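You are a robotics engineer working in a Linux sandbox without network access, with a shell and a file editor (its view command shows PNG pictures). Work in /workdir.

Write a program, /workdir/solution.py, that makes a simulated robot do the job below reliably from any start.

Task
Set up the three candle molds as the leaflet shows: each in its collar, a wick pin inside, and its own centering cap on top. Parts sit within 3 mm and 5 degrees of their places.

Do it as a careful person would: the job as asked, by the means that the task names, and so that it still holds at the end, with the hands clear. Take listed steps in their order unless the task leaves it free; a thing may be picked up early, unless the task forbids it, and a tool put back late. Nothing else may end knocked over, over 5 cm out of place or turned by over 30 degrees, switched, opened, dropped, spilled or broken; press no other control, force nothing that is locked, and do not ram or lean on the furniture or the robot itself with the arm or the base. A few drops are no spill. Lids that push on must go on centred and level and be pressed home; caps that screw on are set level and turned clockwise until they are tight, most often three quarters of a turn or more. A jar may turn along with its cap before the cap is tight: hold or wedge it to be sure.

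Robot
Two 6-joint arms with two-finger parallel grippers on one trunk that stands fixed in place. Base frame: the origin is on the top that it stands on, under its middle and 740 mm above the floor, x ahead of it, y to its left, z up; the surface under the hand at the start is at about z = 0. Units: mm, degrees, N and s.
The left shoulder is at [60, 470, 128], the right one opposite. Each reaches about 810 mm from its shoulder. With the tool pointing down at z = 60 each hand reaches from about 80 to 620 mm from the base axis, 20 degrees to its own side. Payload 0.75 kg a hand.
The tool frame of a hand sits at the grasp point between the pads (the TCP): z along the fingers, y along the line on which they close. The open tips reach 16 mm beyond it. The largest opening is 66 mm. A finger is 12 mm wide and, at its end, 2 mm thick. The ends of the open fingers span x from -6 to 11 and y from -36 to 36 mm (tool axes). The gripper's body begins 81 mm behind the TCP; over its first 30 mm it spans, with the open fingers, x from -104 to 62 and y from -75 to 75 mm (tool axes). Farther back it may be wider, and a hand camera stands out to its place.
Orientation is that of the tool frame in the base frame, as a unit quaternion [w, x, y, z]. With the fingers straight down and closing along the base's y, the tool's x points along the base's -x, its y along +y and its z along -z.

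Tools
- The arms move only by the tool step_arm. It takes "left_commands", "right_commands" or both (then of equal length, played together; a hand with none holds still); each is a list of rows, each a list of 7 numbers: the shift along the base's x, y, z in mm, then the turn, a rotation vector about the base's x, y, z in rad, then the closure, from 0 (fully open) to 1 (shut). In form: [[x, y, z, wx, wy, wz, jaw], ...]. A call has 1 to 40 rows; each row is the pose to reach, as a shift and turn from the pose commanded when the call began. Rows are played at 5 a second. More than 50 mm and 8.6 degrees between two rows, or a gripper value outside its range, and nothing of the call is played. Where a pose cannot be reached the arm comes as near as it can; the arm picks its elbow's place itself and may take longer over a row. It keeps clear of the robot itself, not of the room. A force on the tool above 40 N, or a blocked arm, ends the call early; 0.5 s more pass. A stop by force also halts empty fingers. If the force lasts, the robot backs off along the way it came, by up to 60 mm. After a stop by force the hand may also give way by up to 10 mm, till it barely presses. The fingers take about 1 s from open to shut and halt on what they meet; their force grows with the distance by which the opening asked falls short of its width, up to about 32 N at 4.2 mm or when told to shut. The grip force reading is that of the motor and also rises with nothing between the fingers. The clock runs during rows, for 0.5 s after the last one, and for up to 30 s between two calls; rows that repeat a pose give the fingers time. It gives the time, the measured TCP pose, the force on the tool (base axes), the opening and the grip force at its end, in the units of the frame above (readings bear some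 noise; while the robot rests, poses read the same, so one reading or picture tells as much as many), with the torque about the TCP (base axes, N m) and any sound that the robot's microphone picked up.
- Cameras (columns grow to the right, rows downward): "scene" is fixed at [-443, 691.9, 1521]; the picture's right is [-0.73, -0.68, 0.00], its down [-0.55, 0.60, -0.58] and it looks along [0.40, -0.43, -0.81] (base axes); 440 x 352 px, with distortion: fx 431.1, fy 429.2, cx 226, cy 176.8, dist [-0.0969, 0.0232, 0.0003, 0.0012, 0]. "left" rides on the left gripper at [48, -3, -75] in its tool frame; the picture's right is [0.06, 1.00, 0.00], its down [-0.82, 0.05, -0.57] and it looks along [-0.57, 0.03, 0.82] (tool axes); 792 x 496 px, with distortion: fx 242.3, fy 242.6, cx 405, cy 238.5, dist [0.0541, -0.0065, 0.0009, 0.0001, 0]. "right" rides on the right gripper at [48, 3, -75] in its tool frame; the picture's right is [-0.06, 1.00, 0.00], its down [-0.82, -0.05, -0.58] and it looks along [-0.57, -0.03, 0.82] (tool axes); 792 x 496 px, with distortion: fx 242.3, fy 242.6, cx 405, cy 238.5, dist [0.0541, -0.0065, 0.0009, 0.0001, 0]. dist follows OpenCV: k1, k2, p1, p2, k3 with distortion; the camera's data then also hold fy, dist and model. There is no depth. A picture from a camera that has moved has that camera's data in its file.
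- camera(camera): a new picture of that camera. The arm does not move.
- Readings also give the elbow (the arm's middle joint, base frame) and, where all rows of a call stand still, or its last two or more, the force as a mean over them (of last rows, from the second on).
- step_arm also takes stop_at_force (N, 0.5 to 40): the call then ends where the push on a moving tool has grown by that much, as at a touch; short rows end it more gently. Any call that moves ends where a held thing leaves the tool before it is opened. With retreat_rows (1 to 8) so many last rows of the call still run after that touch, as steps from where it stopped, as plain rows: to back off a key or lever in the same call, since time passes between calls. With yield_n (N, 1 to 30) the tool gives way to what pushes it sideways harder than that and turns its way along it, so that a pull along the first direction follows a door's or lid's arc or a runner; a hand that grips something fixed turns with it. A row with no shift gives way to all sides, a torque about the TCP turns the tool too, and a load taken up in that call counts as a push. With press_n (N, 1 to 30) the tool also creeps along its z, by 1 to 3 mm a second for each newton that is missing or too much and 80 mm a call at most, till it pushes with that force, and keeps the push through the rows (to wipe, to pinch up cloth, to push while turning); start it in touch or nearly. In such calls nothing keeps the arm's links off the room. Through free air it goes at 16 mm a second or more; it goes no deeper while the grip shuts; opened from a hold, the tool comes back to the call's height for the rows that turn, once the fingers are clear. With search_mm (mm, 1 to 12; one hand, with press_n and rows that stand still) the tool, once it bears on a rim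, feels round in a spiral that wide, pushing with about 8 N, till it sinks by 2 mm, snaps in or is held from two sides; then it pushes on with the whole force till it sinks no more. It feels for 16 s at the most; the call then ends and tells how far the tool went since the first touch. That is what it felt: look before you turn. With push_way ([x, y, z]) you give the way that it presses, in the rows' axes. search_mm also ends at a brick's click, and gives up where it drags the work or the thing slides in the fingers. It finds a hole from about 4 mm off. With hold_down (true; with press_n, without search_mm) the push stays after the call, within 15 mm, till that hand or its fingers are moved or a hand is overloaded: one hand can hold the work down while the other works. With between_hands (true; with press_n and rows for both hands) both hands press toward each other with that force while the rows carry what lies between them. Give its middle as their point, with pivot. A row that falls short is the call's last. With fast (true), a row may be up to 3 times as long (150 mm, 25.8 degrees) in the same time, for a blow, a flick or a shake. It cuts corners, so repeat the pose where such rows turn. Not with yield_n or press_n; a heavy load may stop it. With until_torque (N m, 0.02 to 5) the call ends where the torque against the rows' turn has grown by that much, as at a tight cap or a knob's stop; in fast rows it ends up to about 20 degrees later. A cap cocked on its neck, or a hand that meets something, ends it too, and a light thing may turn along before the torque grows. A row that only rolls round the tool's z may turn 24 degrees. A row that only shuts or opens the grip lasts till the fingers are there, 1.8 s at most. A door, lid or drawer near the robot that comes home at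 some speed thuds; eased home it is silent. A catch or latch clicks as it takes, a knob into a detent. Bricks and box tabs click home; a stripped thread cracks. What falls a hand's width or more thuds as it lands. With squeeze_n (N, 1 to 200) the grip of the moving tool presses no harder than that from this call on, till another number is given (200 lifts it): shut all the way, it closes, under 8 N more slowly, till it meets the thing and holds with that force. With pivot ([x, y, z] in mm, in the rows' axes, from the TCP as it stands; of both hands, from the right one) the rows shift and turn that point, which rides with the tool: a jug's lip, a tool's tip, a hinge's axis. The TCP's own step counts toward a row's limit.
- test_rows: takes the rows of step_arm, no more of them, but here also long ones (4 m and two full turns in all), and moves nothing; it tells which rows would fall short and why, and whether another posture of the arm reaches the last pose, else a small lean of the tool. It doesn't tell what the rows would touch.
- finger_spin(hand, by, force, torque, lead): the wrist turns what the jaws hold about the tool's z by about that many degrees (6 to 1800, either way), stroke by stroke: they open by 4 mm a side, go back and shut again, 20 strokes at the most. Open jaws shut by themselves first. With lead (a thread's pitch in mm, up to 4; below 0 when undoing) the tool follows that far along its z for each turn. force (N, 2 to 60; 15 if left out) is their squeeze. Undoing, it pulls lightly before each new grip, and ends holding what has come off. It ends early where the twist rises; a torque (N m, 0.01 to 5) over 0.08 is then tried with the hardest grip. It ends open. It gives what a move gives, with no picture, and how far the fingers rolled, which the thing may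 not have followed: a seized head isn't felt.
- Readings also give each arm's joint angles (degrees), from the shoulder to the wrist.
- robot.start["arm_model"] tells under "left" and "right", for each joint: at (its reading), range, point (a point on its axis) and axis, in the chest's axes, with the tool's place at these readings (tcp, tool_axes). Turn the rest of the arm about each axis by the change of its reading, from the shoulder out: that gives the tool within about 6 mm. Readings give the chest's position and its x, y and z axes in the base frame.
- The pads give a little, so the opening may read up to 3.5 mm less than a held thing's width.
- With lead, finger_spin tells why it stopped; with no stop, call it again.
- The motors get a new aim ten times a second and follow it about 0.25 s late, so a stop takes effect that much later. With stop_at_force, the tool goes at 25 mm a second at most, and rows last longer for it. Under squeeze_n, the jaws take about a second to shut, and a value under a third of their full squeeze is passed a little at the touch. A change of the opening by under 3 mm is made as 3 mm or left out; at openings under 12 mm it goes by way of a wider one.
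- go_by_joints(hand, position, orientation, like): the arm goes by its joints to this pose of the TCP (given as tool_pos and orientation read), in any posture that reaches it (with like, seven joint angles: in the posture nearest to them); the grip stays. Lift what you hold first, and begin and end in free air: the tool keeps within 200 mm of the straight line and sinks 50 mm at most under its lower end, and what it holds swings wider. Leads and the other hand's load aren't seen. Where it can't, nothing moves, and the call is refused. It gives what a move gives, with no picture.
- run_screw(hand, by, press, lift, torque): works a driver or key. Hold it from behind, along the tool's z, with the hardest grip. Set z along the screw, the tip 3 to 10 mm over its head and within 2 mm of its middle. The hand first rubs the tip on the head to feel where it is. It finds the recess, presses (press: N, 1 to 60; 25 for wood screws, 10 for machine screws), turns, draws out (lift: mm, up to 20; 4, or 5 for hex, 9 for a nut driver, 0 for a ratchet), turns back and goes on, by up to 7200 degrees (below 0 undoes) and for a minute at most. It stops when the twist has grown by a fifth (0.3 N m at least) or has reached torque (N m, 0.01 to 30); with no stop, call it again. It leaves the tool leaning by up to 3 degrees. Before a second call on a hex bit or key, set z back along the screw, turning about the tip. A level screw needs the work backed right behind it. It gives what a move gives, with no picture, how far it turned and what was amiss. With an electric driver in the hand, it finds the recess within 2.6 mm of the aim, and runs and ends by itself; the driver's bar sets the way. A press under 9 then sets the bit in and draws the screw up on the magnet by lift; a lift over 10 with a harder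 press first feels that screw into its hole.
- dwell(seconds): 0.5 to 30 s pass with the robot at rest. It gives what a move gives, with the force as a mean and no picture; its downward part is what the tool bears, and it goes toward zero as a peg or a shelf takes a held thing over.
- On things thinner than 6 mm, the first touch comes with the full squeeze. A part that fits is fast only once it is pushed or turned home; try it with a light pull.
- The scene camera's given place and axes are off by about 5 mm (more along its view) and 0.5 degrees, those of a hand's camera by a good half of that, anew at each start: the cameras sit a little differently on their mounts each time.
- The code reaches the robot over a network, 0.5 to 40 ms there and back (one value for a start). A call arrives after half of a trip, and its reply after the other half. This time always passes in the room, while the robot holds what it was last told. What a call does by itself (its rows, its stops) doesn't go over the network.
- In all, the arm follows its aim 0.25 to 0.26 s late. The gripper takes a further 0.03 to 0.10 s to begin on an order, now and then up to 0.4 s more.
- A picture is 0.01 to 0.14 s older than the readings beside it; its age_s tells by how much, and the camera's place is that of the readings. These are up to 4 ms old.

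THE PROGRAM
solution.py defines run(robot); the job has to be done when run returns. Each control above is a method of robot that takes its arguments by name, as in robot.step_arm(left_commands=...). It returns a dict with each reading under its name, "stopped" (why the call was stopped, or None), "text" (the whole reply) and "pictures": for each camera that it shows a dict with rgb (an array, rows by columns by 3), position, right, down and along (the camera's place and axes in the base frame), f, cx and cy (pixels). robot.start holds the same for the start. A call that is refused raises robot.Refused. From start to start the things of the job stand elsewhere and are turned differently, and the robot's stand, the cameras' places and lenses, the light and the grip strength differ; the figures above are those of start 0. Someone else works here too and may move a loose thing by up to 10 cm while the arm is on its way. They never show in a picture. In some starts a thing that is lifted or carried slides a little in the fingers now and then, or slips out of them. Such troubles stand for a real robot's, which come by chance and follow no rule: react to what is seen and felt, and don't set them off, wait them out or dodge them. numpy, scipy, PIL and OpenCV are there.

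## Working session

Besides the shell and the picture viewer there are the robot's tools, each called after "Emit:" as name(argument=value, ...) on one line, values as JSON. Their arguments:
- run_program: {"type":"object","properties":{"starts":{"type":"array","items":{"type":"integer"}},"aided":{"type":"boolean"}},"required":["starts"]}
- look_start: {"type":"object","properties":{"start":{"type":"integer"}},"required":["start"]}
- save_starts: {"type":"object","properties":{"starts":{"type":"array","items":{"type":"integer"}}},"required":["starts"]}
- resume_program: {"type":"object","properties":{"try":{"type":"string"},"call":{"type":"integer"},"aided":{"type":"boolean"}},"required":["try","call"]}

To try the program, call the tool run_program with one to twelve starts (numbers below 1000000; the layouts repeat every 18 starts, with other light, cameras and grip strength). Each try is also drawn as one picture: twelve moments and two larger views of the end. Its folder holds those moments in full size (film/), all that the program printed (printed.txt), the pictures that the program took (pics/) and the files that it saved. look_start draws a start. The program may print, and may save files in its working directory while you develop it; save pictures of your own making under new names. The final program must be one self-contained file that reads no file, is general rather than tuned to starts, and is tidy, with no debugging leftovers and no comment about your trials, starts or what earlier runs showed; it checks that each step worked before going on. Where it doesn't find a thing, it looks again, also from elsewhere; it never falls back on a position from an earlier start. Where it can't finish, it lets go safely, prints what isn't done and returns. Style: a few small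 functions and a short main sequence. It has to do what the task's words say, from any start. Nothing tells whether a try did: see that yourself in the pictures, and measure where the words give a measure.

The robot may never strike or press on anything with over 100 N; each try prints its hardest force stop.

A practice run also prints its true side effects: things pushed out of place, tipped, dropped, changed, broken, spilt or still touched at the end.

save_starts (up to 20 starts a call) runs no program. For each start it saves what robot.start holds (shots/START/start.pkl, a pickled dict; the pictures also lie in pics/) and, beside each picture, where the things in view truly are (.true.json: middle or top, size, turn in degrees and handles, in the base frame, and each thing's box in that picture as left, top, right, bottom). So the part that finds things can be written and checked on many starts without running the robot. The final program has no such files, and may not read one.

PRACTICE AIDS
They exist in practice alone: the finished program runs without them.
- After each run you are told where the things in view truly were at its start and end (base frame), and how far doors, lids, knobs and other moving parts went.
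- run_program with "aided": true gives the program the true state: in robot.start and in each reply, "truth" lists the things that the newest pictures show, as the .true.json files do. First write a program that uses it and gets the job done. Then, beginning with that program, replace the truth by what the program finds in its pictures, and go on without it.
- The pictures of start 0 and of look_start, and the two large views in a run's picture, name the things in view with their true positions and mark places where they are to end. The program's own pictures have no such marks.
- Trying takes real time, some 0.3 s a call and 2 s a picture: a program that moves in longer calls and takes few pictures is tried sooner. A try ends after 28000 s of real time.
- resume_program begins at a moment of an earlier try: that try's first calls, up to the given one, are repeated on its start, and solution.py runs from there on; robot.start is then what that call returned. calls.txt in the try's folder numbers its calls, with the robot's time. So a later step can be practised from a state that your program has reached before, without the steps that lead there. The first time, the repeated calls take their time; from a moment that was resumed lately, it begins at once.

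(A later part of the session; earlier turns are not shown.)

```bash
cd /workdir && cat src/a_base.py src/b_vision.py
```

```text
"""Set up three candle molds: molds into their collars, wick pins into the molds, caps on top.

Both arms are first calibrated on the plate. Parts are found by their colours and measured by
fitting their edges in the hand cameras' pictures; the joint readings steer the last millimetres.
A part that was moved or has slipped is searched for, stood up if need be, and taken again.
Lengths are in mm and angles in degrees. Poses are 4 x 4 matrices in the base frame.
"""
from contextlib import suppress
from dataclasses import dataclass
from itertools import product

import cv2
import numpy as np
from numpy.linalg import inv, norm
from scipy.ndimage import binary_dilation, binary_opening, gaussian_filter1d, maximum_filter1d
from scipy.optimize import least_squares
from scipy.spatial import KDTree
from scipy.spatial.transform import Rotation


class Trouble(Exception):
    """A step did not work, but may when it is tried again."""


class GiveUp(Exception):
    """The job can't be finished."""


# ---------------------------------------------------------------- poses

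def pose(place=(0, 0, 0), turn=(0, 0, 0)):
    """The pose at a place, turned by a rotation vector."""
    matrix = np.eye(4)
    matrix[:3, :3] = cv2.Rodrigues(np.radians(np.array(turn, float)))[0]
    matrix[:3, 3] = place
    return matrix


def from_axes(place, axes):
    matrix = pose(place)
    matrix[:3, :3] = Rotation.from_matrix(np.transpose(axes)).as_matrix()
    return matrix


def spin(yaw):
    return pose(turn=(0, 0, yaw))


def rise(height):
    return pose((0, 0, height))


def nudge(step):
    return pose(step[:3], step[3:])


def as_step(matrix):
    return np.r_[matrix[:3, 3], Rotation.from_matrix(matrix[:3, :3]).as_rotvec(degrees=True)]


def gap(start, end):
    """Shift and turn from one pose to another, in base axes."""
    return np.r_[end[:3, 3] - start[:3, 3], as_step(end @ inv(start))[3:]]


def strides(start, end, shift, turn):
    """How many steps of at most this shift and turn lead from one pose to another."""
    step = gap(start, end)
    return max(norm(step[:3]) / shift, norm(step[3:]) / turn)


def shifted(start, step):
    """The pose that a shift and turn, in base axes, leads to."""
    return pose(start[:3, 3] + step[:3], step[3:]) @ pose(-start[:3, 3]) @ start


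def apply(matrix, points):
    return np.asarray(points, float) @ matrix[:3, :3].T + matrix[:3, 3]


def heading(matrix):
    return np.degrees(np.arctan2(matrix[1, 0], matrix[0, 0]))


def lean(matrix):
    """The angle between a pose's z axis and the vertical."""
    return np.degrees(np.arccos(np.clip(matrix[2, 2], -1, 1)))


def first(option):
    return option[0]


def wrap(angle, period=360):
    return (angle + period / 2) % period - period / 2


# ---------------------------------------------------------------- the parts

SIDES = {"round": 24, "square": 4, "hexagon": 6}
PERIOD = {"round": 7.5, "square": 90, "hexagon": 60}
COLLAR_X = {"round": -100, "square": 0, "hexagon": 100}
WIDTH = {"mold": 46, "pin": 38, "cap": 55}
HEIGHT = {"plate": 21, "mold": 66, "pin": 101, "cap": 16}
FACE_Z = {"plate": 12, "mold": 66, "pin": 1, "cap": 16}
PLATE_SIZE = np.array([149.3, 49.4, 10])
ROD = 3.6
FINGER_EDGES = np.array([[[4.3, 0, 16.5], [-1.7, 0, 16.6]],
                         [[-1.7, 0, 16.6], [-25.7, 6.65, -49]],
                         [[8, 2.2, 16.6], [16.5, 19.8, -25.1]]])
FINGER_HULL = np.array([[8, 0, 16.6], [8, 2.5, 16.6], [-1.7, 0, 16.6], [16.5, 19.8, -25.1],
                        [24, 8, -48], [24, 70, -48], [-10, 70, -66], [-34, 8.5, -72]])


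@dataclass(eq=False)
class Thing:
    """A part, with its origin in the middle of its underside.

    `seat` names the collar at which it is in place. While it is `lost`, its pose is only a hint.
    """
    kind: str
    shape: str = "round"
    pose: np.ndarray = None
    seat: str = None
    lost: bool = True

    def __str__(self):
        return f"{self.shape} {self.kind}" if self.kind in ("mold", "cap") else self.kind


def ring(shape, width, z, x=0):
    """The corners of a level outline that measures `width` across its flats."""
    count = SIDES[shape]
    angles = (np.arange(count) + 0.5 * (shape == "square")) * 2 * np.pi / count
    radius = width / 2 / np.cos(np.pi / count * (0.8 if shape == "round" else 1))
    return np.c_[x + radius * np.cos(angles), radius * np.sin(angles), np.full(count, z)]


def plate_corners(z, margin=0):
    corners = np.array([[1, 1], [-1, 1], [-1, -1], [1, -1]]) * (PLATE_SIZE[:2] + margin)
    return np.c_[corners, np.full(4, z)]


def loop(corners):
    return np.stack([corners, np.roll(corners, -1, 0)], 1)


def facing(corners, eye):
    """Which walls of an upright prism face the eye."""
    side = np.roll(corners, -1, 0) - corners
    return side[:, 1] * (eye[0] - corners[:, 0]) > side[:, 0] * (eye[1] - corners[:, 1])


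def prism(shape, width, low, high, eye, x=0):
    """The outer edges of an upright prism that the eye sees."""
    bottom, top = ring(shape, width, low, x), ring(shape, width, high, x)
    front = facing(bottom, eye)
    upright = front ^ np.roll(front, 1) if shape == "round" else front | np.roll(front, 1)
    return [loop(top)[front | (eye[2] > high)], loop(bottom)[front | (eye[2] < low)],
            np.stack([bottom, top], 1)[upright]]


def far_side(corners, eye):
    return loop(corners)[~facing(corners, eye)]


def plate_edges(_, eye):
    foot = plate_corners(0)
    edges = [far_side(plate_corners(PLATE_SIZE[2]), eye), loop(foot)[facing(foot, eye)]]
    for shape, x in COLLAR_X.items():
        edges += prism(shape, 58.2, 10, 21, eye, x)
        edges += [loop(ring(shape, 50.8, 21, x)), far_side(ring(shape, 47.1, 10, x), eye)]
    return edges


def mold_edges(mold, eye):
    rim, foot, walls = prism(mold.shape, 45.7, 16 if mold.seat else 0, 66, eye)
    return [rim, walls, loop(ring(mold.shape, 40.7, 66))] + [foot] * (not mold.seat)


def pin_edges(pin, eye):
    across = np.array([-eye[1], eye[0], 0]) / max(norm(eye[:2]), 1e-6)
    profile = [(ROD / 2, 65 if pin.seat else 6), (ROD / 2, 97), (0.5, 101)]
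    flanks = [np.array([side * r * across + (0, 0, z) for r, z in profile]) for side in (-1, 1)]
    near, far = (ring("round", 38.8, z) for z in ((0, 2) if eye[2] > 1 else (2, 0)))
    return [far_side(far, eye), loop(near)[facing(near, eye)]] * (not pin.seat) + [loop(flank)[:2] for flank in flanks]


def cap_edges(cap, eye):
    shape, above = cap.shape, eye[2] > 8
    near, far = (16, 7) if above else (7, 16)
    spoke = np.array([[[9, y, near], [18, y, near]] for y in (-1.5, 1.5)])
    angles = range(30, 360, 60) if shape == "hexagon" else range(0, 360, 90)
    rings = [ring(shape, 39, near), ring("round", 15, near)]
    rings += [ring("round", 4.7, 16)[::3]] if above else [ring("round", 10, 7)[::2], ring(shape, 48, 0)]
    return [*prism(shape, 54.8, 0, 16, eye), *map(loop, rings), far_side(ring(shape, 39, far), eye),
            *(apply(spin(angle), spoke) for angle in angles)]


def both_fingers(points, opening):
    return [(points + (0, opening / 2, 0)) * (1, side, 1) for side in (-1, 1)]


EDGES = {"plate": plate_edges, "mold": mold_edges, "pin": pin_edges, "cap": cap_edges,
         "fingers": lambda fingers, eye: both_fingers(FINGER_EDGES, fingers.shape)}


def edge_points(thing, eye, spacing):
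    """Points along the edges of a thing that the eye sees, and the edges' directions."""
    edges = np.concatenate(EDGES[thing.kind](thing, eye))
    spans = edges[:, 1] - edges[:, 0]
    lengths = norm(spans, axis=1)
    counts = np.maximum(np.rint(lengths / (spacing * np.where(lengths > 95, 2, 1))), 1).astype(int)
    owner = np.repeat(np.arange(len(edges)), counts)
    shares = (np.arange(len(owner)) - (np.cumsum(counts) - counts)[owner] + 0.5) / counts[owner]
    return edges[owner, 0] + shares[:, None] * spans[owner], (spans / lengths[:, None])[owner]


def hulls(thing, place=None):
    """Convex point sets, in the base frame, that enclose what shows of a thing."""
    if thing.kind == "plate":
        sets = [np.r_[plate_corners(0), plate_corners(21)]]
    elif thing.kind == "pin":
        sets = [np.r_[ring("round", width, 0), ring("round", width, z)]
                for width, z in ((38, 2), (ROD, 101))[bool(thing.seat):]]
    else:
        sets = [np.concatenate([ring(thing.shape, WIDTH[thing.kind], z) for z in (0, HEIGHT[thing.kind])])]
    return [apply(thing.pose if place is None else place, points) for points in sets]


def corners_of(thing, place=None):
    return np.concatenate(hulls(thing, place))


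def top(thing):
    return corners_of(thing)[:, 2].max()


# ---------------------------------------------------------------- seeing

def sample(image, pixels):
    pixels = np.clip(pixels, -1e4, 1e4).astype(np.float32)
    return cv2.remap(image, pixels[..., 0], pixels[..., 1], cv2.INTER_LINEAR)


def ramp(value, low, high):
    return np.clip((value - low) / (high - low), 0, 1)


class View:
    """One picture of a hand camera, its colours taken relative to the table's."""

    def __init__(self, hand, shot):
        self.hand, self.shot = hand, shot
        self.joints, self.opening = hand.joints, hand.opening
        rgb = cv2.GaussianBlur(shot["rgb"].astype(np.float32), (0, 0), 0.8) + 4
        red, green, blue = np.moveaxis(rgb, 2, 0)
        yellow = (blue < 0.75 * green) & (abs(np.log(red / green) - 0.12) < 0.2) & (green > 70)
        table = np.median(rgb[yellow], axis=0) if yellow.sum() > 500 else np.array([190, 170, 100])
        self.tints = np.log(rgb / table).astype(np.float16)
        rgb *= 170 / table[1]
        self.slopes = [cv2.Sobel(rgb, -1, *axis).astype(np.int16) for axis in ((1, 0), (0, 1))]

    @property
    def pose(self):
        return self.hand.true_pose(self.joints) @ self.hand.eye

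    def project(self, points):
        """The pixels of points that are given in the camera's frame."""
        shot = self.shot
        k1, k2, p1, p2 = shot["dist"][:4]
        depth = np.maximum(points[..., 2], 1e-2)
        x, y = points[..., 0] / depth, points[..., 1] / depth
        square = np.minimum(x * x + y * y, 5)
        gain = 1 + k1 * square + k2 * square ** 2 + 2 * p1 * np.clip(y, -3, 3) + 2 * p2 * np.clip(x, -3, 3)
        return np.stack([shot["f"] * (x * gain + p2 * square) + shot["cx"],
                         shot["fy"] * (y * gain + p1 * square) + shot["cy"]], -1)

    def at(self, image, points):
        """An image's values at a grid of points that are given in the base frame."""
        return sample(image, self.project(apply(inv(self.pose), points)))

    def clear(self, things=(), fingers=True):
        """A mask of the pixels that neither the fingers nor these things cover."""
        sets = [apply(inv(self.pose), points) for thing in things for points in hulls(thing)]
        if fingers:
            sets += [apply(inv(self.hand.eye), points) for points in both_fingers(FINGER_HULL, self.opening)]
        mask = np.ones(self.tints.shape[:2], np.float32)
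        for points in sets:
            if points[:, 2].min() > 1:
                pixels = np.clip(self.project(points), -9000, 9000).astype(np.int32)
                cv2.fillConvexPoly(mask, cv2.convexHull(pixels), 0)
        return cv2.erode(mask, np.ones((7, 7)), borderValue=0)

    def unexplained(self, known):
        """A mask of the pixels apart from the fingers, the surroundings and the known things' edges."""
        other = ((self.colour() > -0.5) * self.clear(known, fingers=False)).astype(np.uint8)
        _, labels, sizes, _ = cv2.connectedComponentsWithStats(other)
        large = other * (sizes[labels, cv2.CC_STAT_AREA] > 12000)
        mask = self.clear() * (cv2.dilate(large, np.ones((11, 11))) == 0)
        for thing in known:
            frame = inv(self.pose) @ thing.pose
            eyes = [inv(frame)[:3, 3]] + [np.array([0, 0, 1e5])] * (thing.kind == "plate")
            points = apply(frame, np.concatenate([edge_points(thing, eye, 1)[0] for eye in eyes]))
            for pixel in self.project(points).clip(-99, 9999).astype(int):
                cv2.circle(mask, pixel, 3, 0, -1)
        return mask

    def colour(self, thing=None):
        """Per pixel: 1 for the thing's colour, -1 for the table's, else 0."""
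        red, green, blue = np.moveaxis(self.tints.astype(np.float32), 2, 0)
        warm, cool = red - green, blue - green
        table = ramp(np.hypot(warm, cool), 0.33, 0.2) * ramp(green, -1.3, -0.9)
        if thing is None:
            return -table
        if thing.shape != "round":
            return (ramp(warm, 0.25, 0.45) if thing.shape == "square" else ramp(warm, -0.28, -0.45)) - table
        light = ramp(green, -0.45, -0.15) if thing.kind == "cap" else ramp(green, -1.8, -1.4)
        return ramp(cool, 0.2, 0.35) * ramp(abs(warm + 0.1), 0.32, 0.2) * light - table


def stencil(thing, yaw, cell):
    """Weights on a level grid: positive on the thing's top face and negative beside it."""
    if thing.kind == "plate":
        layers = [(plate_corners(0, 24), -1), (plate_corners(0, 4), 0), (plate_corners(0), 1)]
    else:
        width = WIDTH[thing.kind]
        rings = [(width + 16, -1), (width + 3, 0), (width, 1)] + [(39, 0)] * (thing.kind == "cap")
        layers = [(ring(thing.shape, size, 0), weight) for size, weight in rings]
    half = int(norm(layers[0][0], axis=1).max() / cell) + 1
    grid = np.zeros((2 * half + 1, 2 * half + 1))
    for corners, weight in layers:
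        cells = apply(spin(yaw), corners)[:, :2] / cell + half
        cv2.fillConvexPoly(grid, np.rint(cells * 16).astype(np.int32), weight, shift=4)
    return 0.6 * (grid > 0) / (grid > 0).sum() - 0.4 * (grid < 0) / (grid < 0).sum()


def candidates(views, thing, middle, span, count):
    """The places on the table, near `middle`, whose colours look most like the standing thing."""
    cell, period = (4, 180) if thing.kind == "plate" else (2, PERIOD[thing.shape])
    xs, ys = (np.arange(centre - half, centre + half, cell) for centre, half in zip(middle, span))
    plane = np.stack(np.broadcast_arrays(xs, ys[:, None], FACE_Z[thing.kind]), -1)
    weights = [view.at(view.clear(), plane) / norm(plane - view.pose[:3, 3], axis=2) ** 4 for view in views]
    colours = sum(weight * view.at(view.colour(thing), plane) for view, weight in zip(views, weights))
    colours = (colours / (sum(weights) + 1e-13)).astype(np.float32)
    yaws = np.arange(0, period, 5 if thing.kind == "plate" else 7.5)
    scores = np.array([cv2.filter2D(colours, -1, stencil(thing, yaw, cell), borderType=cv2.BORDER_CONSTANT)
                       for yaw in yaws])
    best, found = scores.max(0), []
    while len(found) < count and best.max() > 0.42:
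        row, column = np.unravel_index(best.argmax(), best.shape)
        place = pose((xs[column], ys[row], 0), (0, 0, yaws[scores[:, row, column].argmax()]))
        found.append((float(best[row, column]), place))
        cv2.circle(best, (int(column), int(row)), 18, 0, -1)
    return found


class Outline:
    """A thing's edges in one picture. A `frame` is level at the guess, in the middle of the
    thing's top face, and is given in the camera's frame."""

    def __init__(self, view, thing, guess, mask):
        self.view, self.thing, self.mask = view, thing, mask
        face = pose(apply(guess, (0, 0, FACE_Z.get(thing.kind, 0))))
        self.guess, self.local = inv(view.pose) @ face, inv(face) @ guess
        self.spacing = 3 if thing.kind == "plate" else 0.8 if thing.kind == "pin" and thing.seat else 1.5

    def trace(self, frame, spacing):
        """The unhidden edge pixels, their normals and their motion along these per step."""
        points, directions = edge_points(self.thing, inv(frame @ self.local)[:3, 3], spacing)
        points, ahead = apply(self.local, [points, points + 0.1 * directions])
        pixels = self.view.project(apply(frame, points))
        along = self.view.project(apply(frame, ahead)) - pixels
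        normals = along[:, ::-1] * (-1, 1) / (norm(along, axis=1, keepdims=True) + 1e-9)
        moved = self.view.project(np.array([apply(frame @ nudge(step), points) for step in np.eye(6) / 100]))
        motion = 100 * ((moved - pixels) * normals).sum(2).T
        seen = (sample(self.mask, pixels[None])[0] > 0.9) & (norm(along, axis=1) > 0.015)
        return pixels[seen], normals[seen], motion[seen]

    def strength(self, pixels, normals, offsets):
        """How strong an edge of the right direction is at these offsets from each pixel."""
        spots = pixels[:, None] + offsets[:, None] * normals[:, None]
        dx, dy = (sample(slope, spots) / 8 for slope in self.view.slopes)
        nx, ny = normals[:, 0, None, None], normals[:, 1, None, None]
        across, along = norm(dx * nx + dy * ny, axis=2), norm(dy * nx - dx * ny, axis=2)
        return np.maximum(across - along, 0) * sample(self.mask, spots)

    def search(self, frame, doubt, rng):
        """A cross-entropy search, within the doubt, for the frame that lies on the most edges."""
        pixels, normals, motion = self.trace(frame, 1.5 * self.spacing)
        if len(pixels) < 20:
            return frame
        reach = int(np.clip(3 * np.percentile(norm(motion * doubt, axis=1), 90), 6, 60))
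        edges = self.strength(pixels, normals, np.arange(-reach, reach + 0.1, 0.5))
        edges = edges / (edges + 8)
        mean, spread = np.zeros(6), np.diag(doubt ** 2)
        for _ in range(11):
            blur = np.median(np.sqrt((motion @ spread * motion).sum(1)))
            soft = gaussian_filter1d(edges, max(blur / 2, 0.5), axis=1, mode="constant")
            soft[:, [0, -1]] = 0
            steps = rng.multivariate_normal(mean, spread, 800)
            columns = np.clip(2 * (steps @ motion.T + reach) + 0.5, 0, 4 * reach).astype(int)
            scores = soft[np.arange(len(soft)), columns].sum(1) - ((steps / doubt) ** 2).sum(1)
            elite = steps[np.argsort(-scores)[:40]]
            mean, spread = elite.mean(0), 0.7 * np.cov(elite.T) + 0.3 * spread
        return frame @ nudge(mean)

    def match(self, pixels, normals, reach):
        """How far off each pixel the strongest edge lies, and how much it can be trusted."""
        offsets = np.arange(-reach, reach + 0.1, 0.125)
        edges = self.strength(pixels, normals, offsets)
        peaks = edges.max(1)
        errors = (edges == peaks[:, None]) @ offsets / (edges == peaks[:, None]).sum(1)
        return errors, (abs(errors) < reach) * peaks ** 2 / (peaks ** 2 + 16)

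    def polish(self, frame, doubt):
        """Robust least squares on the nearest edges; also gives the share of edges that fit."""
        prior = np.diag(2 / doubt ** 2)
        for reach in (2.5, 2, 1.5, 1.5):
            pixels, normals, motion = self.trace(frame, self.spacing)
            if len(pixels) < 30:
                return frame, 0
            errors, trust = self.match(pixels, normals, reach)
            drift, step = as_step(inv(self.guess) @ frame), np.zeros(6)
            for _ in range(4):
                weights = trust / (1 + ((errors - motion @ step) / 0.6) ** 2)
                step = np.linalg.solve(motion.T * weights @ motion + prior,
                                       motion.T * weights @ errors - prior @ drift)
            frame = frame @ nudge(step)
        return frame, weights.sum() / max(len(weights), 90)

    def support(self):
        """How much of the picture the guess explains. Edges that fall on one spot count once."""
        pixels, normals, _ = self.trace(self.guess, 0.7)
        if len(pixels) < 30:
            return 0
        errors, trust = self.match(pixels, normals, 1.5)
        spots = np.unique(pixels // 3, axis=0, return_inverse=True)[1].ravel()
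        weights = np.zeros(spots.max() + 1)
        np.maximum.at(weights, spots, trust / (1 + (errors / 0.6) ** 2))
        return weights.sum() * weights.mean()


def fit(view, thing, guess, doubt, mask, tries=2):
    """The quality of the best fit of a thing's edges near a guess, and its pose in the base frame.

    `doubt` tells how far the guess may be off: sideways, in height, in lean and in yaw.
    """
    doubt, rng = np.array(doubt, float)[[0, 0, 1, 2, 2, 3]], np.random.default_rng(0)
    outline, results = Outline(view, thing, guess, mask), []
    for _ in range(tries):
        frame = outline.search(outline.guess, doubt, rng)
        frame = outline.search(frame, np.minimum(doubt, (1, 1, 2, 1, 1, 1.5)), rng)
        frame, quality = outline.polish(frame, doubt)
        results.append((quality, view.pose @ frame @ outline.local))
    return max(results, key=first)


def identify(views, thing, known):
    """Where the pictures show a thing standing on the table, apart from the known ones, or None."""
    masks, options = [view.clear() for view in views], [(0.2, None)]
    for score, guess in candidates(views, thing, (240, 0), (380, 720), 6):
        if any(norm(gap(other.pose, guess)[:2]) < 25 for other in known if other.kind != "plate"):
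            continue
        corners = corners_of(thing, guess)[None]
        worth = [view.at(mask, corners).mean() ** 2 / norm(gap(view.pose, guess)[:3])
                 for view, mask in zip(views, masks)]
        doubt = (2.5, 1, 0.5, 25 if str(thing) == "round cap" else 4)
        fits = [fit(views[index], thing, guess, doubt, masks[index]) for index in np.argsort(worth)[-3:]]
        quality, place = max(fits, key=first)
        options.append((score * quality, place))
    return max(options, key=first)[1]


def clues(view, thing, mask, known):
    """Per pixel: the direction of an edge, as a doubled angle, and how much the colour is the thing's."""
    dx, dy = np.array(view.slopes, np.float32)
    scale = mask / ((dx * dx + dy * dy).sum(2) + 40 ** 2)
    alike = [other for other in known if other.shape == thing.shape]
    colour = cv2.dilate(view.colour(thing).clip(0) * view.clear(alike) * mask, np.ones((5, 5)))
    return np.dstack([(dx * dx - dy * dy).sum(2) * scale, 2 * (dx * dy).sum(2) * scale, colour])


def likeness(view, image, poses, edges):
    """For each pose, how well these edge points and directions agree with a picture's clues."""
    frames = (inv(view.pose) @ poses)[:, :3].astype(np.float32)
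    ways = np.moveaxis(frames[..., :3] @ edges[:, 3:].T, 1, 2)
    points = np.moveaxis(frames[..., :3] @ edges[:, :3].T + frames[..., 3:], 1, 2)
    dx, dy = np.moveaxis(ways[..., :2] * points[..., 2:] - points[..., :2] * ways[..., 2:], 2, 0)
    cosine, sine, colour = np.moveaxis(sample(image, view.project(points)), 2, 0)
    return (0.15 * colour - (cosine * (dx * dx - dy * dy) + 2 * sine * dx * dy) / (dx * dx + dy * dy + 1)).mean(1)


def proposals(views, images, thing, near, plate, tumbled):
    """Likely poses of a thing near a place, upright or tumbled in any way, bred from random ones."""
    rng, origin = np.random.default_rng(0), rise(-min(HEIGHT[thing.kind] / 2, 28))
    count, kept = (20000, 10) if tumbled else (6000, 3)
    edges = np.concatenate([np.hstack(edge_points(thing, eye, 2)) for eye in rng.normal(0, 300, (40, 3))])
    poses = np.tile(np.eye(4), (count, 1, 1))
    axes, places = poses[:, :3, :3], poses[:, :3, 3]
    places += near * (1, 1, 0) + rng.uniform((-220, -220, 5), (220, 220, 110), (count, 3))
    for blur in np.geomspace(14, 1.5, 16):
        size = blur * rng.uniform(0, 1.6, (count, 1))
        turn = np.where(rng.random((count, 1)) < (blur > 13) + 0.5 * (blur > 3), 300, 2.2 * size)
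        turn = rng.normal(0, turn, (count, 3)) * (tumbled, tumbled, 1)
        axes[:] = Rotation.from_rotvec(turn, degrees=True).as_matrix() @ axes
        places += rng.normal(0, size, (count, 3))
        bottom = places[:, 2] + (axes[:, 2] @ corners_of(thing, origin).T).min(1)
        over_plate = (abs(apply(inv(plate.pose), places)[:, :2]) < PLATE_SIZE[:2] + 20).all(1)
        places[:, 2] += np.clip(bottom, 0, 100 * over_plate) - bottom
        some = rng.choice(edges, 100).astype(np.float32)
        scores = sum(likeness(view, cv2.GaussianBlur(image, (0, 0), blur), poses @ origin, some)
                     for view, image in zip(views, images))
        ranked = poses[np.argsort(-scores)]
        cells = np.c_[ranked[:, :3, 3] / 30, ranked[:, :3, 2] * 2].round()
        best = ranked[np.sort(np.unique(cells, axis=0, return_index=True)[1])[:int(40 * blur)]]
        poses[:] = best[(len(best) * rng.random(count) ** 2).astype(int)]
    return best[:kept] @ origin


def hollowness(views, place):
    """Above 0 where the top of a mold at this pose looks open, below 0 where it is evenly lit."""
    mouth, votes = place @ rise(HEIGHT["mold"]), 0
    disc = apply(mouth, [ring("round", width, 0) for width in (8, 18, 28, 36)])
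    for view in views:
        eye = apply(inv(mouth), view.pose[:3, 3])
        if view.at(view.clear(), disc).all():
            spread = view.at(view.tints.astype(np.float32), disc).mean(2).std()
            votes += max(eye[2] / norm(eye) - 0.1, 0) ** 2 * (ramp(spread, 0.05, 0.12) - 0.5)
    return votes


def locate(views, thing, near, known):
    """The quality and the pose of the best fit of a thing that lies in any way near a place."""
    masks = [view.unexplained(known) for view in views]
    images = [clues(view, thing, mask, known) for view, mask in zip(views, masks)]

    def judged(guess):
        place = max((fit(view, thing, guess, (2, 2, 4, 4), mask, 1) for view, mask in zip(views, masks)), key=first)[1]
        qualities = sorted(fit(view, thing, place, (1, 1, 0.7, 0.7), mask, 1)[0] for view, mask in zip(views, masks))
        return sum(qualities[-4:]) / 4, place

    guesses = np.concatenate([proposals(views, images, thing, near, known[0], tumbled) for tumbled in (True, False)])
    options = sorted(map(judged, guesses), key=first)[-3:]
    flip = pose((0, 0, HEIGHT[thing.kind]), (180, 0, 0))
    quality, place = max(options + [judged(place @ flip) for _, place in options], key=first)
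    if thing.kind == "mold" and hollowness(views, place @ flip) > hollowness(views, place):
        place = place @ flip
    return quality, place


def scenery(views):
    """Points on the leaflet, which leans back, and on whatever else is large and not table."""
    cell = 12
    plane = np.moveaxis(np.mgrid[-396:700:cell, -840:841:cell, 0:1], 0, -1)[:, :, 0].astype(float)
    table = np.max([view.at(-view.colour() * view.clear(), plane) for view in views], 0) > 0.6
    blocked = binary_dilation(binary_opening(~table, np.ones((10, 10))), iterations=3, mask=~table)
    ahead = plane[..., 0] > 0
    depth = np.where(ahead, np.cumsum(blocked & ahead, 0), np.cumsum((blocked & ~ahead)[::-1], 0)[::-1])
    plane[..., 2] = np.minimum(1.5 * cell * maximum_filter1d(depth, 9, axis=1), 280)
    return plane[blocked]
```

```bash
cd /workdir && cat src/c_arm.py src/d_plan.py
```

```text
# ---------------------------------------------------------------- the arms

DOWN = pose(turn=(0, 180, 0))
OPEN = 66
REACH = 596
PITCH_LIMIT = 124
FRICTION = np.array([0.17, 1.0, 0.45, 0.2, 0.25, 0.25])
SAG = np.array([0, 0.9, -0.2, 0, 0, 0])
DROOP = np.array([0, 0.0032, 0, 0, 0, 0])
SLACK = np.array([0.12, 0.22, 0.3, 0.1, 0.1, 0.3])
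SHAKE = (1, -1, 1, -1, 0.6, -0.6, 0.3, -0.3, 0)


def camera_pose(shot):
    return from_axes(shot["position"], [shot["right"], shot["down"], shot["along"]])


class Hand:
    """One arm, its gripper and its camera.

    `joints` are the six angles as read, `aim` as commanded, and `offsets` what has to be added to
    the reading for the true angles. A joint's command has to be ahead of it by `bias`, and by
    `band` more in the `way` it turns, to overcome its friction. `grip` is the tool's pose in the
    frame of the `load`. The arm is `adrift` while its last command isn't known.
    """

    def __init__(self, robot, name):
        self.robot, self.name, self.side = robot, name, 1 if name == "left" else -1
        model, start = robot.start["arm_model"][name], robot.start
        marks = np.array([model["point"][1], model["point"][3], model["point"][5], model["tcp"]])
        self.shoulder = marks[0] + start["chest position"]
        self.upper, self.fore, self.tool = norm(np.diff(marks, axis=0), axis=1)
        tool = from_axes(start[name + "_tool_pos"], model["tool_axes"])
        self.mount = self.eye = inv(tool) @ camera_pose(start["pictures"][name])
        self.joints = self.aim = self.inverse(tool)
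        self.opening, self.jaw, self.push = start[name + "_width"], 0.0, 0.0
        self.offsets, self.bias, self.way, self.band = np.zeros(6), SAG, np.zeros(6), FRICTION
        self.load = self.grip = self.other = None
        self.angles, self.adrift, self.failures = start[name + "_joint angles"], True, []

    def forward(self, joints):
        azimuth, lift, bend = joints[:3]
        wrist = pose()
        wrist[:3, :3] = Rotation.from_euler("XYX", joints[3:], degrees=True).as_matrix()
        return (pose(self.shoulder, (0, 0, azimuth)) @ pose(turn=(0, -lift, 0))
                @ pose((self.upper, 0, 0), (0, bend, 0)) @ pose((self.fore, 0, 0)) @ wrist
                @ pose((self.tool, 0, 0), (0, 90, 0)))

    def stretch(self, tool):
        """From the shoulder to the wrist."""
        return tool[:3, 3] - self.tool * tool[:3, 2] - self.shoulder

    def inverse(self, tool):
        x, y, z = reach = self.stretch(tool)
        cosine = (reach @ reach - self.upper ** 2 - self.fore ** 2) / (2 * self.upper * self.fore)
        bend = np.arccos(np.clip(cosine, -1, 0.999))
        lift = np.arctan2(z, np.hypot(x, y)) + np.arctan2(self.fore * np.sin(bend),
                                                         self.upper + self.fore * np.cos(bend))
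        azimuth, lift, bend = np.degrees([np.arctan2(y, x), lift, bend])
        wrist = inv(spin(azimuth) @ pose(turn=(0, bend - lift, 0))) @ tool @ pose(turn=(0, -90, 0))
        return np.r_[azimuth, lift, bend, Rotation.from_matrix(wrist[:3, :3]).as_euler("XYX", degrees=True)]

    def radius(self, joints):
        """How far out from the shoulder the tool is."""
        return norm((self.forward(joints)[:3, 3] - self.shoulder)[:2])

    def true_pose(self, joints):
        return self.forward(joints + self.offsets)

    @property
    def pose(self):
        return self.true_pose(self.joints)

    def drawn_in(self, tool):
        """The tool pose, moved toward the shoulder as far as the arm's reach demands."""
        x, y, z = self.stretch(tool)
        share = min(1, np.sqrt(max(REACH ** 2 - z * z, 1)) / np.hypot(x, y))
        return pose(((share - 1) * x, (share - 1) * y, 0)) @ tool

    def note(self, tool):
        """Take in a reading of the tool's pose."""
        self.joints = self.inverse(tool)
        if self.load:
            self.load.pose = self.pose @ inv(self.grip)

    def look(self):
        shot = self.robot.camera(camera=self.name)["pictures"][self.name]
        self.note(camera_pose(shot) @ inv(self.mount))
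        return View(self, shot)

    def call(self, control, aim, **arguments):
        """Run a control that leaves the arm commanded to `aim`."""
        try:
            reply = control(**arguments)
        except self.robot.Refused as refusal:
            raise Trouble(f"the {self.name} arm refused: {refusal}") from None
        w, x, y, z = reply[self.name + "_orientation"]
        self.note(pose(reply[self.name + "_tool_pos"], Rotation.from_quat((x, y, z, w)).as_rotvec(degrees=True)))
        self.opening, self.push = reply[self.name + "_width"], reply[self.name + "_wrist_force"][2]
        self.angles, short = reply[self.name + "_joint angles"], "out of reach" in reply["text"]
        self.aim = aim
        if reply["stopped"] or short:
            self.aim, self.adrift, self.other.adrift = self.joints, True, True
        if self.load and ("left the tool" in reply["text"] or self.opening < 1):
            part, self.load = self.load, None
            part.lost = True
            raise Trouble(f"the {part} slipped from the fingers")
        if reply["stopped"]:
            raise Trouble(f"the {self.name} arm stopped: {reply['stopped']}")
        if short:
            raise Trouble(f"the {self.name} arm could not get there")

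    def wake(self):
        """Command a pose outright, since rows are only steps from the last command."""
        tool = self.drawn_in(rise(20) @ self.forward(self.joints))
        x, y, z, w = Rotation.from_matrix(tool[:3, :3]).as_quat().tolist()
        self.adrift, self.bias, self.way = False, SAG, np.zeros(6)
        self.call(self.robot.go_by_joints, self.inverse(tool), hand=self.name,
                  position=tool[:3, 3].tolist(), orientation=[w, x, y, z], like=list(self.angles))

    def play(self, aims):
        """Command these joint angles, one set per row; a step too long for a row gets several."""
        queue = []
        for last, aim in zip([self.aim, *aims], aims):
            count = 1 + 2 * int(strides(self.forward(last), self.forward(aim), 45, 8))
            queue += list(np.linspace(last, aim, count + 1)[1:])
        for index in range(0, len(queue), 40):
            part = queue[index:index + 40]
            steps = [gap(self.forward(self.aim), self.forward(aim)) for aim in part]
            rows = [[*step[:3].tolist(), *np.radians(step[3:]).tolist(), self.jaw] for step in steps]
            self.call(self.robot.step_arm, part[-1], **{self.name + "_commands": rows})

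    def follow(self, path):
        """Go through these true tool poses, each joint's command ahead by its friction and sag."""
        aims, reached, aim, way = [], self.joints, self.aim, self.way
        for tool in path:
            goal = self.inverse(tool) - self.offsets
            goal[4] = min(goal[4], PITCH_LIMIT)
            moving = abs(goal - reached) > np.where((goal - reached) * way > 0, 0.02, SLACK)
            way = np.where(moving, np.sign(goal - reached), way)
            bias = self.bias + DROOP * (self.radius(goal) - self.radius(self.joints))
            aim = np.where(moving, goal + bias + way * self.band, aim)
            reached = np.where(moving, goal, reached)
            aims.append(aim)
        before = self.joints
        self.play(aims)
        error = np.clip(reached - self.joints, -1.5, 1.5) * (reached != before)
        turned_back = (way != self.way) & (abs(reached - before).max() < 12)
        band = np.clip(self.band + way * error * turned_back / 3, FRICTION / 2, FRICTION * 1.8)
        self.bias, self.band, self.way = bias + error - way * (band - self.band), band, way

    def move(self, *goals, pace=8):
        """Ease along straight lines through these tool poses, at up to `pace` mm per row."""
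        starts = [self.pose, *goals[:-1]]
        marks = np.cumsum([0] + [strides(*leg, pace, min(6, pace / 2.5)) + 1e-6 for leg in zip(starts, goals)])
        shares = np.linspace(0, 1, int(1.3 * marks[-1]) + 2)[1:]
        places = np.interp(shares ** 2 * (3 - 2 * shares) * marks[-1], marks, range(len(marks)))
        legs = np.minimum(places.astype(int), len(goals) - 1)
        self.follow([shifted(starts[leg], (place - leg) * gap(starts[leg], goals[leg]))
                     for leg, place in zip(legs, places)])

    def settle(self, goal):
        """Go straight to a tool pose, and correct while the readings are well off it."""
        for leeway in (1, 1, 1.5, 1.5, 2, 3):
            self.move(goal)
            if strides(self.pose, goal, 2.2, 0.8) < leeway:
                return
        raise Trouble(f"the {self.name} hand does not settle")

    def swung(self, joints, height):
        """The joint angles after a turn of the shoulder alone that lifts the tool by a height."""
        return joints + np.degrees(height / self.radius(joints)) * np.eye(6)[1]

    def trim(self, target, tolerance):
        """Shake the wrist past its stiction until a dip would bring the load right onto a point."""
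        def miss(joints):
            height = target[2] - (self.true_pose(joints) @ inv(self.grip))[2, 3]
            return (self.true_pose(self.swung(joints, height)) @ inv(self.grip))[:2, 3] - target[:2]

        rest = self.joints + self.bias
        for _ in range(9):
            now = miss(self.joints)
            if norm(now) < tolerance:
                break
            slopes = [miss(self.joints + step) - now for step in np.eye(6)[3:5]]
            change = np.linalg.solve(np.transpose(slopes), -now)
            wrong = np.r_[0, 0, 0, abs(change) * norm(slopes, axis=1) > 0.6 * tolerance, 0]
            goal = self.joints + wrong * np.r_[0, 0, 0, change, 0]
            rest = np.where(wrong, goal + self.bias, rest)
            self.play([rest + swing * wrong for swing in SHAKE])
            self.bias, self.way = self.bias + 0.4 * wrong * (goal - self.joints), np.zeros(6)

    def dip(self, height, force=5):
        """Lower the tool to a height by the shoulder alone, which keeps it on its line.

        It ends early where the tool meets something, and gives how far it stays above the height.
        """
        free, aim = 3, self.aim.copy()
        aim[1] = min(aim[1], self.joints[1] + self.bias[1] - 0.7 * self.band[1])
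        for _ in range(16):
            before = self.pose[2, 3]
            step = np.clip(before - height, 1.5, 3)
            if before - height < 0.8:
                break
            aim = self.swung(aim, -step)
            self.play([aim])
            if before - self.pose[2, 3] > 0.75 * step:
                free, self.way[1] = np.clip(self.push, 0, free + 1), -1
                self.bias = np.r_[self.bias[0], aim[1] - self.joints[1] + self.band[1], self.bias[2:]]
            elif self.push > free + force:
                break
        return self.pose[2, 3] - height

    def wiggle(self):
        """Stir and twist the wrist a little while the push stays on, to ease a tight fit."""
        angles = np.radians(range(0, 720, 60))
        stirs = np.c_[np.zeros((12, 3)), 0.7 * np.sin(angles), 0.7 * np.cos(angles), 2 * np.sin(1.5 * angles)]
        self.play([*(self.aim + stirs), self.aim])

    def set_jaws(self, opening):
        """Open or shut the jaws, with the arm at ease."""
        rest, self.way = self.joints + self.bias, np.zeros(6)
        if self.load:
            self.play([rest])
        self.jaw = 1 - opening / OPEN
        self.play([rest] * 8)


# ---------------------------------------------------------------- planning

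PAD = np.array([2.7, 0, 16])
GRIP_Z = {"mold": 48, "pin": 78, "cap": 5}
SLANT_Z = {"mold": 42, "pin": 34, "cap": 5}
FINGER = np.array([[[-5, 26, 0], [10, 42, 16]], [[-17, 26, -25], [18, 54, 0]], [[-32, 26, -60], [26, 68, -25]]])
BODY = np.array([[[-36, -76, -200], [36, 76, -60]], [[30, -22, -115], [64, 22, -62]],
                 [[-104, -32, -200], [-30, 32, -81]]])
GRIPPER = np.r_[FINGER, np.sort(FINGER * (1, -1, 1), axis=1), BODY]
SHUT = np.r_[[[[-2 - 0.39 * back, -2 - 0.43 * back, 16 - back], [8 + 0.24 * back, 2 + 0.43 * back, 29 - back]]
              for back in range(13, 79, 13)], BODY]


def turns(thing):
    """The turns that leave a part's outline the same."""
    return [spin(yaw) for yaw in np.arange(0, 360, max(PERIOD[thing.shape], 15))]


def toppled(thing):
    return bool(lean(thing.pose) > 40)


def styles(thing):
    """The ways to hold a part: tool poses in its frame, each with a cost for its tilt.

    A toppled part is held aslant, so that the hand can turn it up.
    """
    if not toppled(thing):
        return [(cost, rise(GRIP_Z[thing.kind]) @ pose(turn=(0, -tilt, 0)) @ DOWN @ pose(-PAD))
                for cost, tilt in ((0, 0), (0.6, 10), (2.4, 20), (2, -10), (4, -20))]
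    yaws = (0, 30) if str(thing) == "hexagon mold" else (0,)
    return [(yaw / 15, pose((0, 0, SLANT_Z[thing.kind]), (0, 0, yaw))
             @ pose(turn=(0, side * (lean(thing.pose) - slant), 0)) @ DOWN @ pose(-PAD) @ rise(4))
            for yaw, side, slant in product(yaws, (1, -1), (53, 42, 25, 5))]


def posts(hands):
    """Points on the mast and on the arms' bases."""
    sizes = [((0, 0, 0), 95, 90), ((0, 0, 0), 55, 500)]
    sizes += [(hand.shoulder * (1, 1, 0), *size) for hand in hands for size in ((185, 15), (130, 150))]
    return np.concatenate([ring("round", width, z) + place for place, width, z in sizes])


def outline_from_above(thing):
    return apply(thing.pose, edge_points(thing, apply(inv(thing.pose), (0, 0, 1e5)), 8)[0])


def lowest(frame, boxes):
    """The height of the boxes' lowest corner."""
    return frame[2, 3] + (boxes * frame[2, :3]).min(1).sum(1).min()


def headroom(frame, boxes, points, margin):
    """How far the boxes have to rise to pass over all the points by a margin."""
    near = points[norm(points[:, :2] - frame[:2, 3], axis=1) < 250]
    local, up = apply(inv(frame), near)[:, None], frame[2, :3] + 1e-7
    ends = (local - boxes[:, 0] + margin) / up, (local - boxes[:, 1] - margin) / up
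    enter, leave = np.minimum(*ends).max(2), np.maximum(*ends).min(2)
    return leave[enter < leave].max(initial=-np.inf)


def strain(hand, tool, lift):
    """The cost of the posture for working at a tool pose and rising from it; infinite if there's none.

    The limits give a little once a part is held, since a grip never comes out just as planned.
    """
    far, leeway = max(norm(hand.stretch(rise(height) @ tool)) for height in (0, lift)), 3 * bool(hand.load)
    if far > REACH + leeway or lowest(tool, GRIPPER) < 2 - leeway:
        return np.inf
    _, _, bend, twist, pitch, roll = hand.inverse(tool)
    if max(bend - 158, abs(twist) - 95, 15 - pitch, pitch - PITCH_LIMIT + 2, abs(roll) - 160) > leeway:
        return np.inf
    if headroom(tool, BODY[:1], ring("round", 214 - 2 * leeway, 300) + hand.shoulder, 0) > 0:
        return np.inf
    failures = sum(strides(tool, failed, 30, 8) < 1 for failed in hand.failures)
    return max(far - 560, 0) / 12 + (roll / 100) ** 2 + abs(twist) / 40 + 5 * failures


def best_turn(hand, thing, place, grip, lift, points):
    """The cheapest of the equal ways to hold a thing at a place: its cost and the turn.

    Above the table, the camera had best look across the plate rather than along it.
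    """
    tools, best = [(place @ turn @ grip, turn) for turn in turns(thing)], (np.inf, None)
    options = [(strain(hand, tool, lift) + 1.5 * (place[2, 3] > 8) * (tool[:3, 0] @ place[:3, 0]) ** 2, tool, turn)
               for tool, turn in tools]
    for cost, tool, turn in sorted(options, key=first):
        if cost < best[0]:
            cost += sum(price for margin, price in ((-3, np.inf), (0, 30), (6, 6), (13, 2), (22, 1))
                        if headroom(tool, GRIPPER, points, margin) > 0)
            best = min(best, (cost, turn), key=first)
    return best


def raised(hand, tool, points):
    """The tool pose, lifted till the gripper and its load pass over everything."""
    bodies = [(np.eye(4), GRIPPER)]
    if hand.load:
        half = 0.58 * WIDTH[hand.load.kind] + 4
        bodies.append((inv(hand.grip), np.array([[[-half, -half, 0], [half, half, HEIGHT[hand.load.kind]]]])))
    for _ in range(3):
        tool = hand.drawn_in(tool)
        need = max(max(headroom(tool @ frame, boxes, points, 14) + 9, 17 - lowest(tool @ frame, boxes))
                   for frame, boxes in bodies)
        if need < 1:
            break
        tool = rise(min(need, 330 - tool[2, 3])) @ tool
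    return hand.drawn_in(tool)


def route(hand, goal, points):
    """Tool poses that lead to the goal. A load stays as low as it can, if need be by a detour."""
    start, end, options = hand.joints + hand.offsets, hand.inverse(goal), []
    shares = np.linspace(0, 1, 5 + int(max(strides(hand.pose, goal, 16, 8), abs(end - start).max() / 8)))
    aside = np.cross(gap(hand.pose, goal)[:3], (0, 0, 1))
    floors = np.maximum(np.interp(shares, (0, 1), (hand.pose[2, 3], goal[2, 3])), 140) * (not hand.load)
    floors[[0, -1]] = np.maximum(floors[[0, -1]], (hand.pose[2, 3], goal[2, 3]))
    for detour in (0, 0.15, -0.15, 0.3, -0.3, 0.5, -0.5):
        line = [pose(detour * np.sin(np.pi * share) * aside) @ hand.forward(start + share * (end - start))
                for share in shares]
        line = [raised(hand, rise(floor - tool[2, 3]) @ tool, points) for tool, floor in zip(line, floors)]
        heights = maximum_filter1d([tool[2, 3] for tool in line], 3)
        line = [hand.drawn_in(rise(height - tool[2, 3]) @ tool) for tool, height in zip(line, heights)]
        cramped = min(norm(hand.stretch(tool)) for tool in line) < 110 or heights.max() > 325
        options.append(((heights - floors).mean() * (1 + abs(detour)) + 30 * abs(detour) + 1000 * cramped, line))
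        if options[0][0] < 5:
            break
    return [*min(options, key=first)[1], goal]


def station(hand, place, tilt=0, yaw=0):
    """The tool pose at a place, pointing down and facing away from the shoulder."""
    x, y, _ = place - hand.shoulder
    return hand.drawn_in(pose(place, (0, 0, np.degrees(np.arctan2(y, x)) + yaw)) @ pose(turn=(0, -tilt, 0)) @ DOWN)


def lookout(hand, azimuth, radius):
    """A tool pose from which the camera overlooks the table."""
    return station(hand, hand.shoulder * (1, 1, 0) + apply(spin(azimuth * hand.side), (radius, 0, 280)), -14)
```

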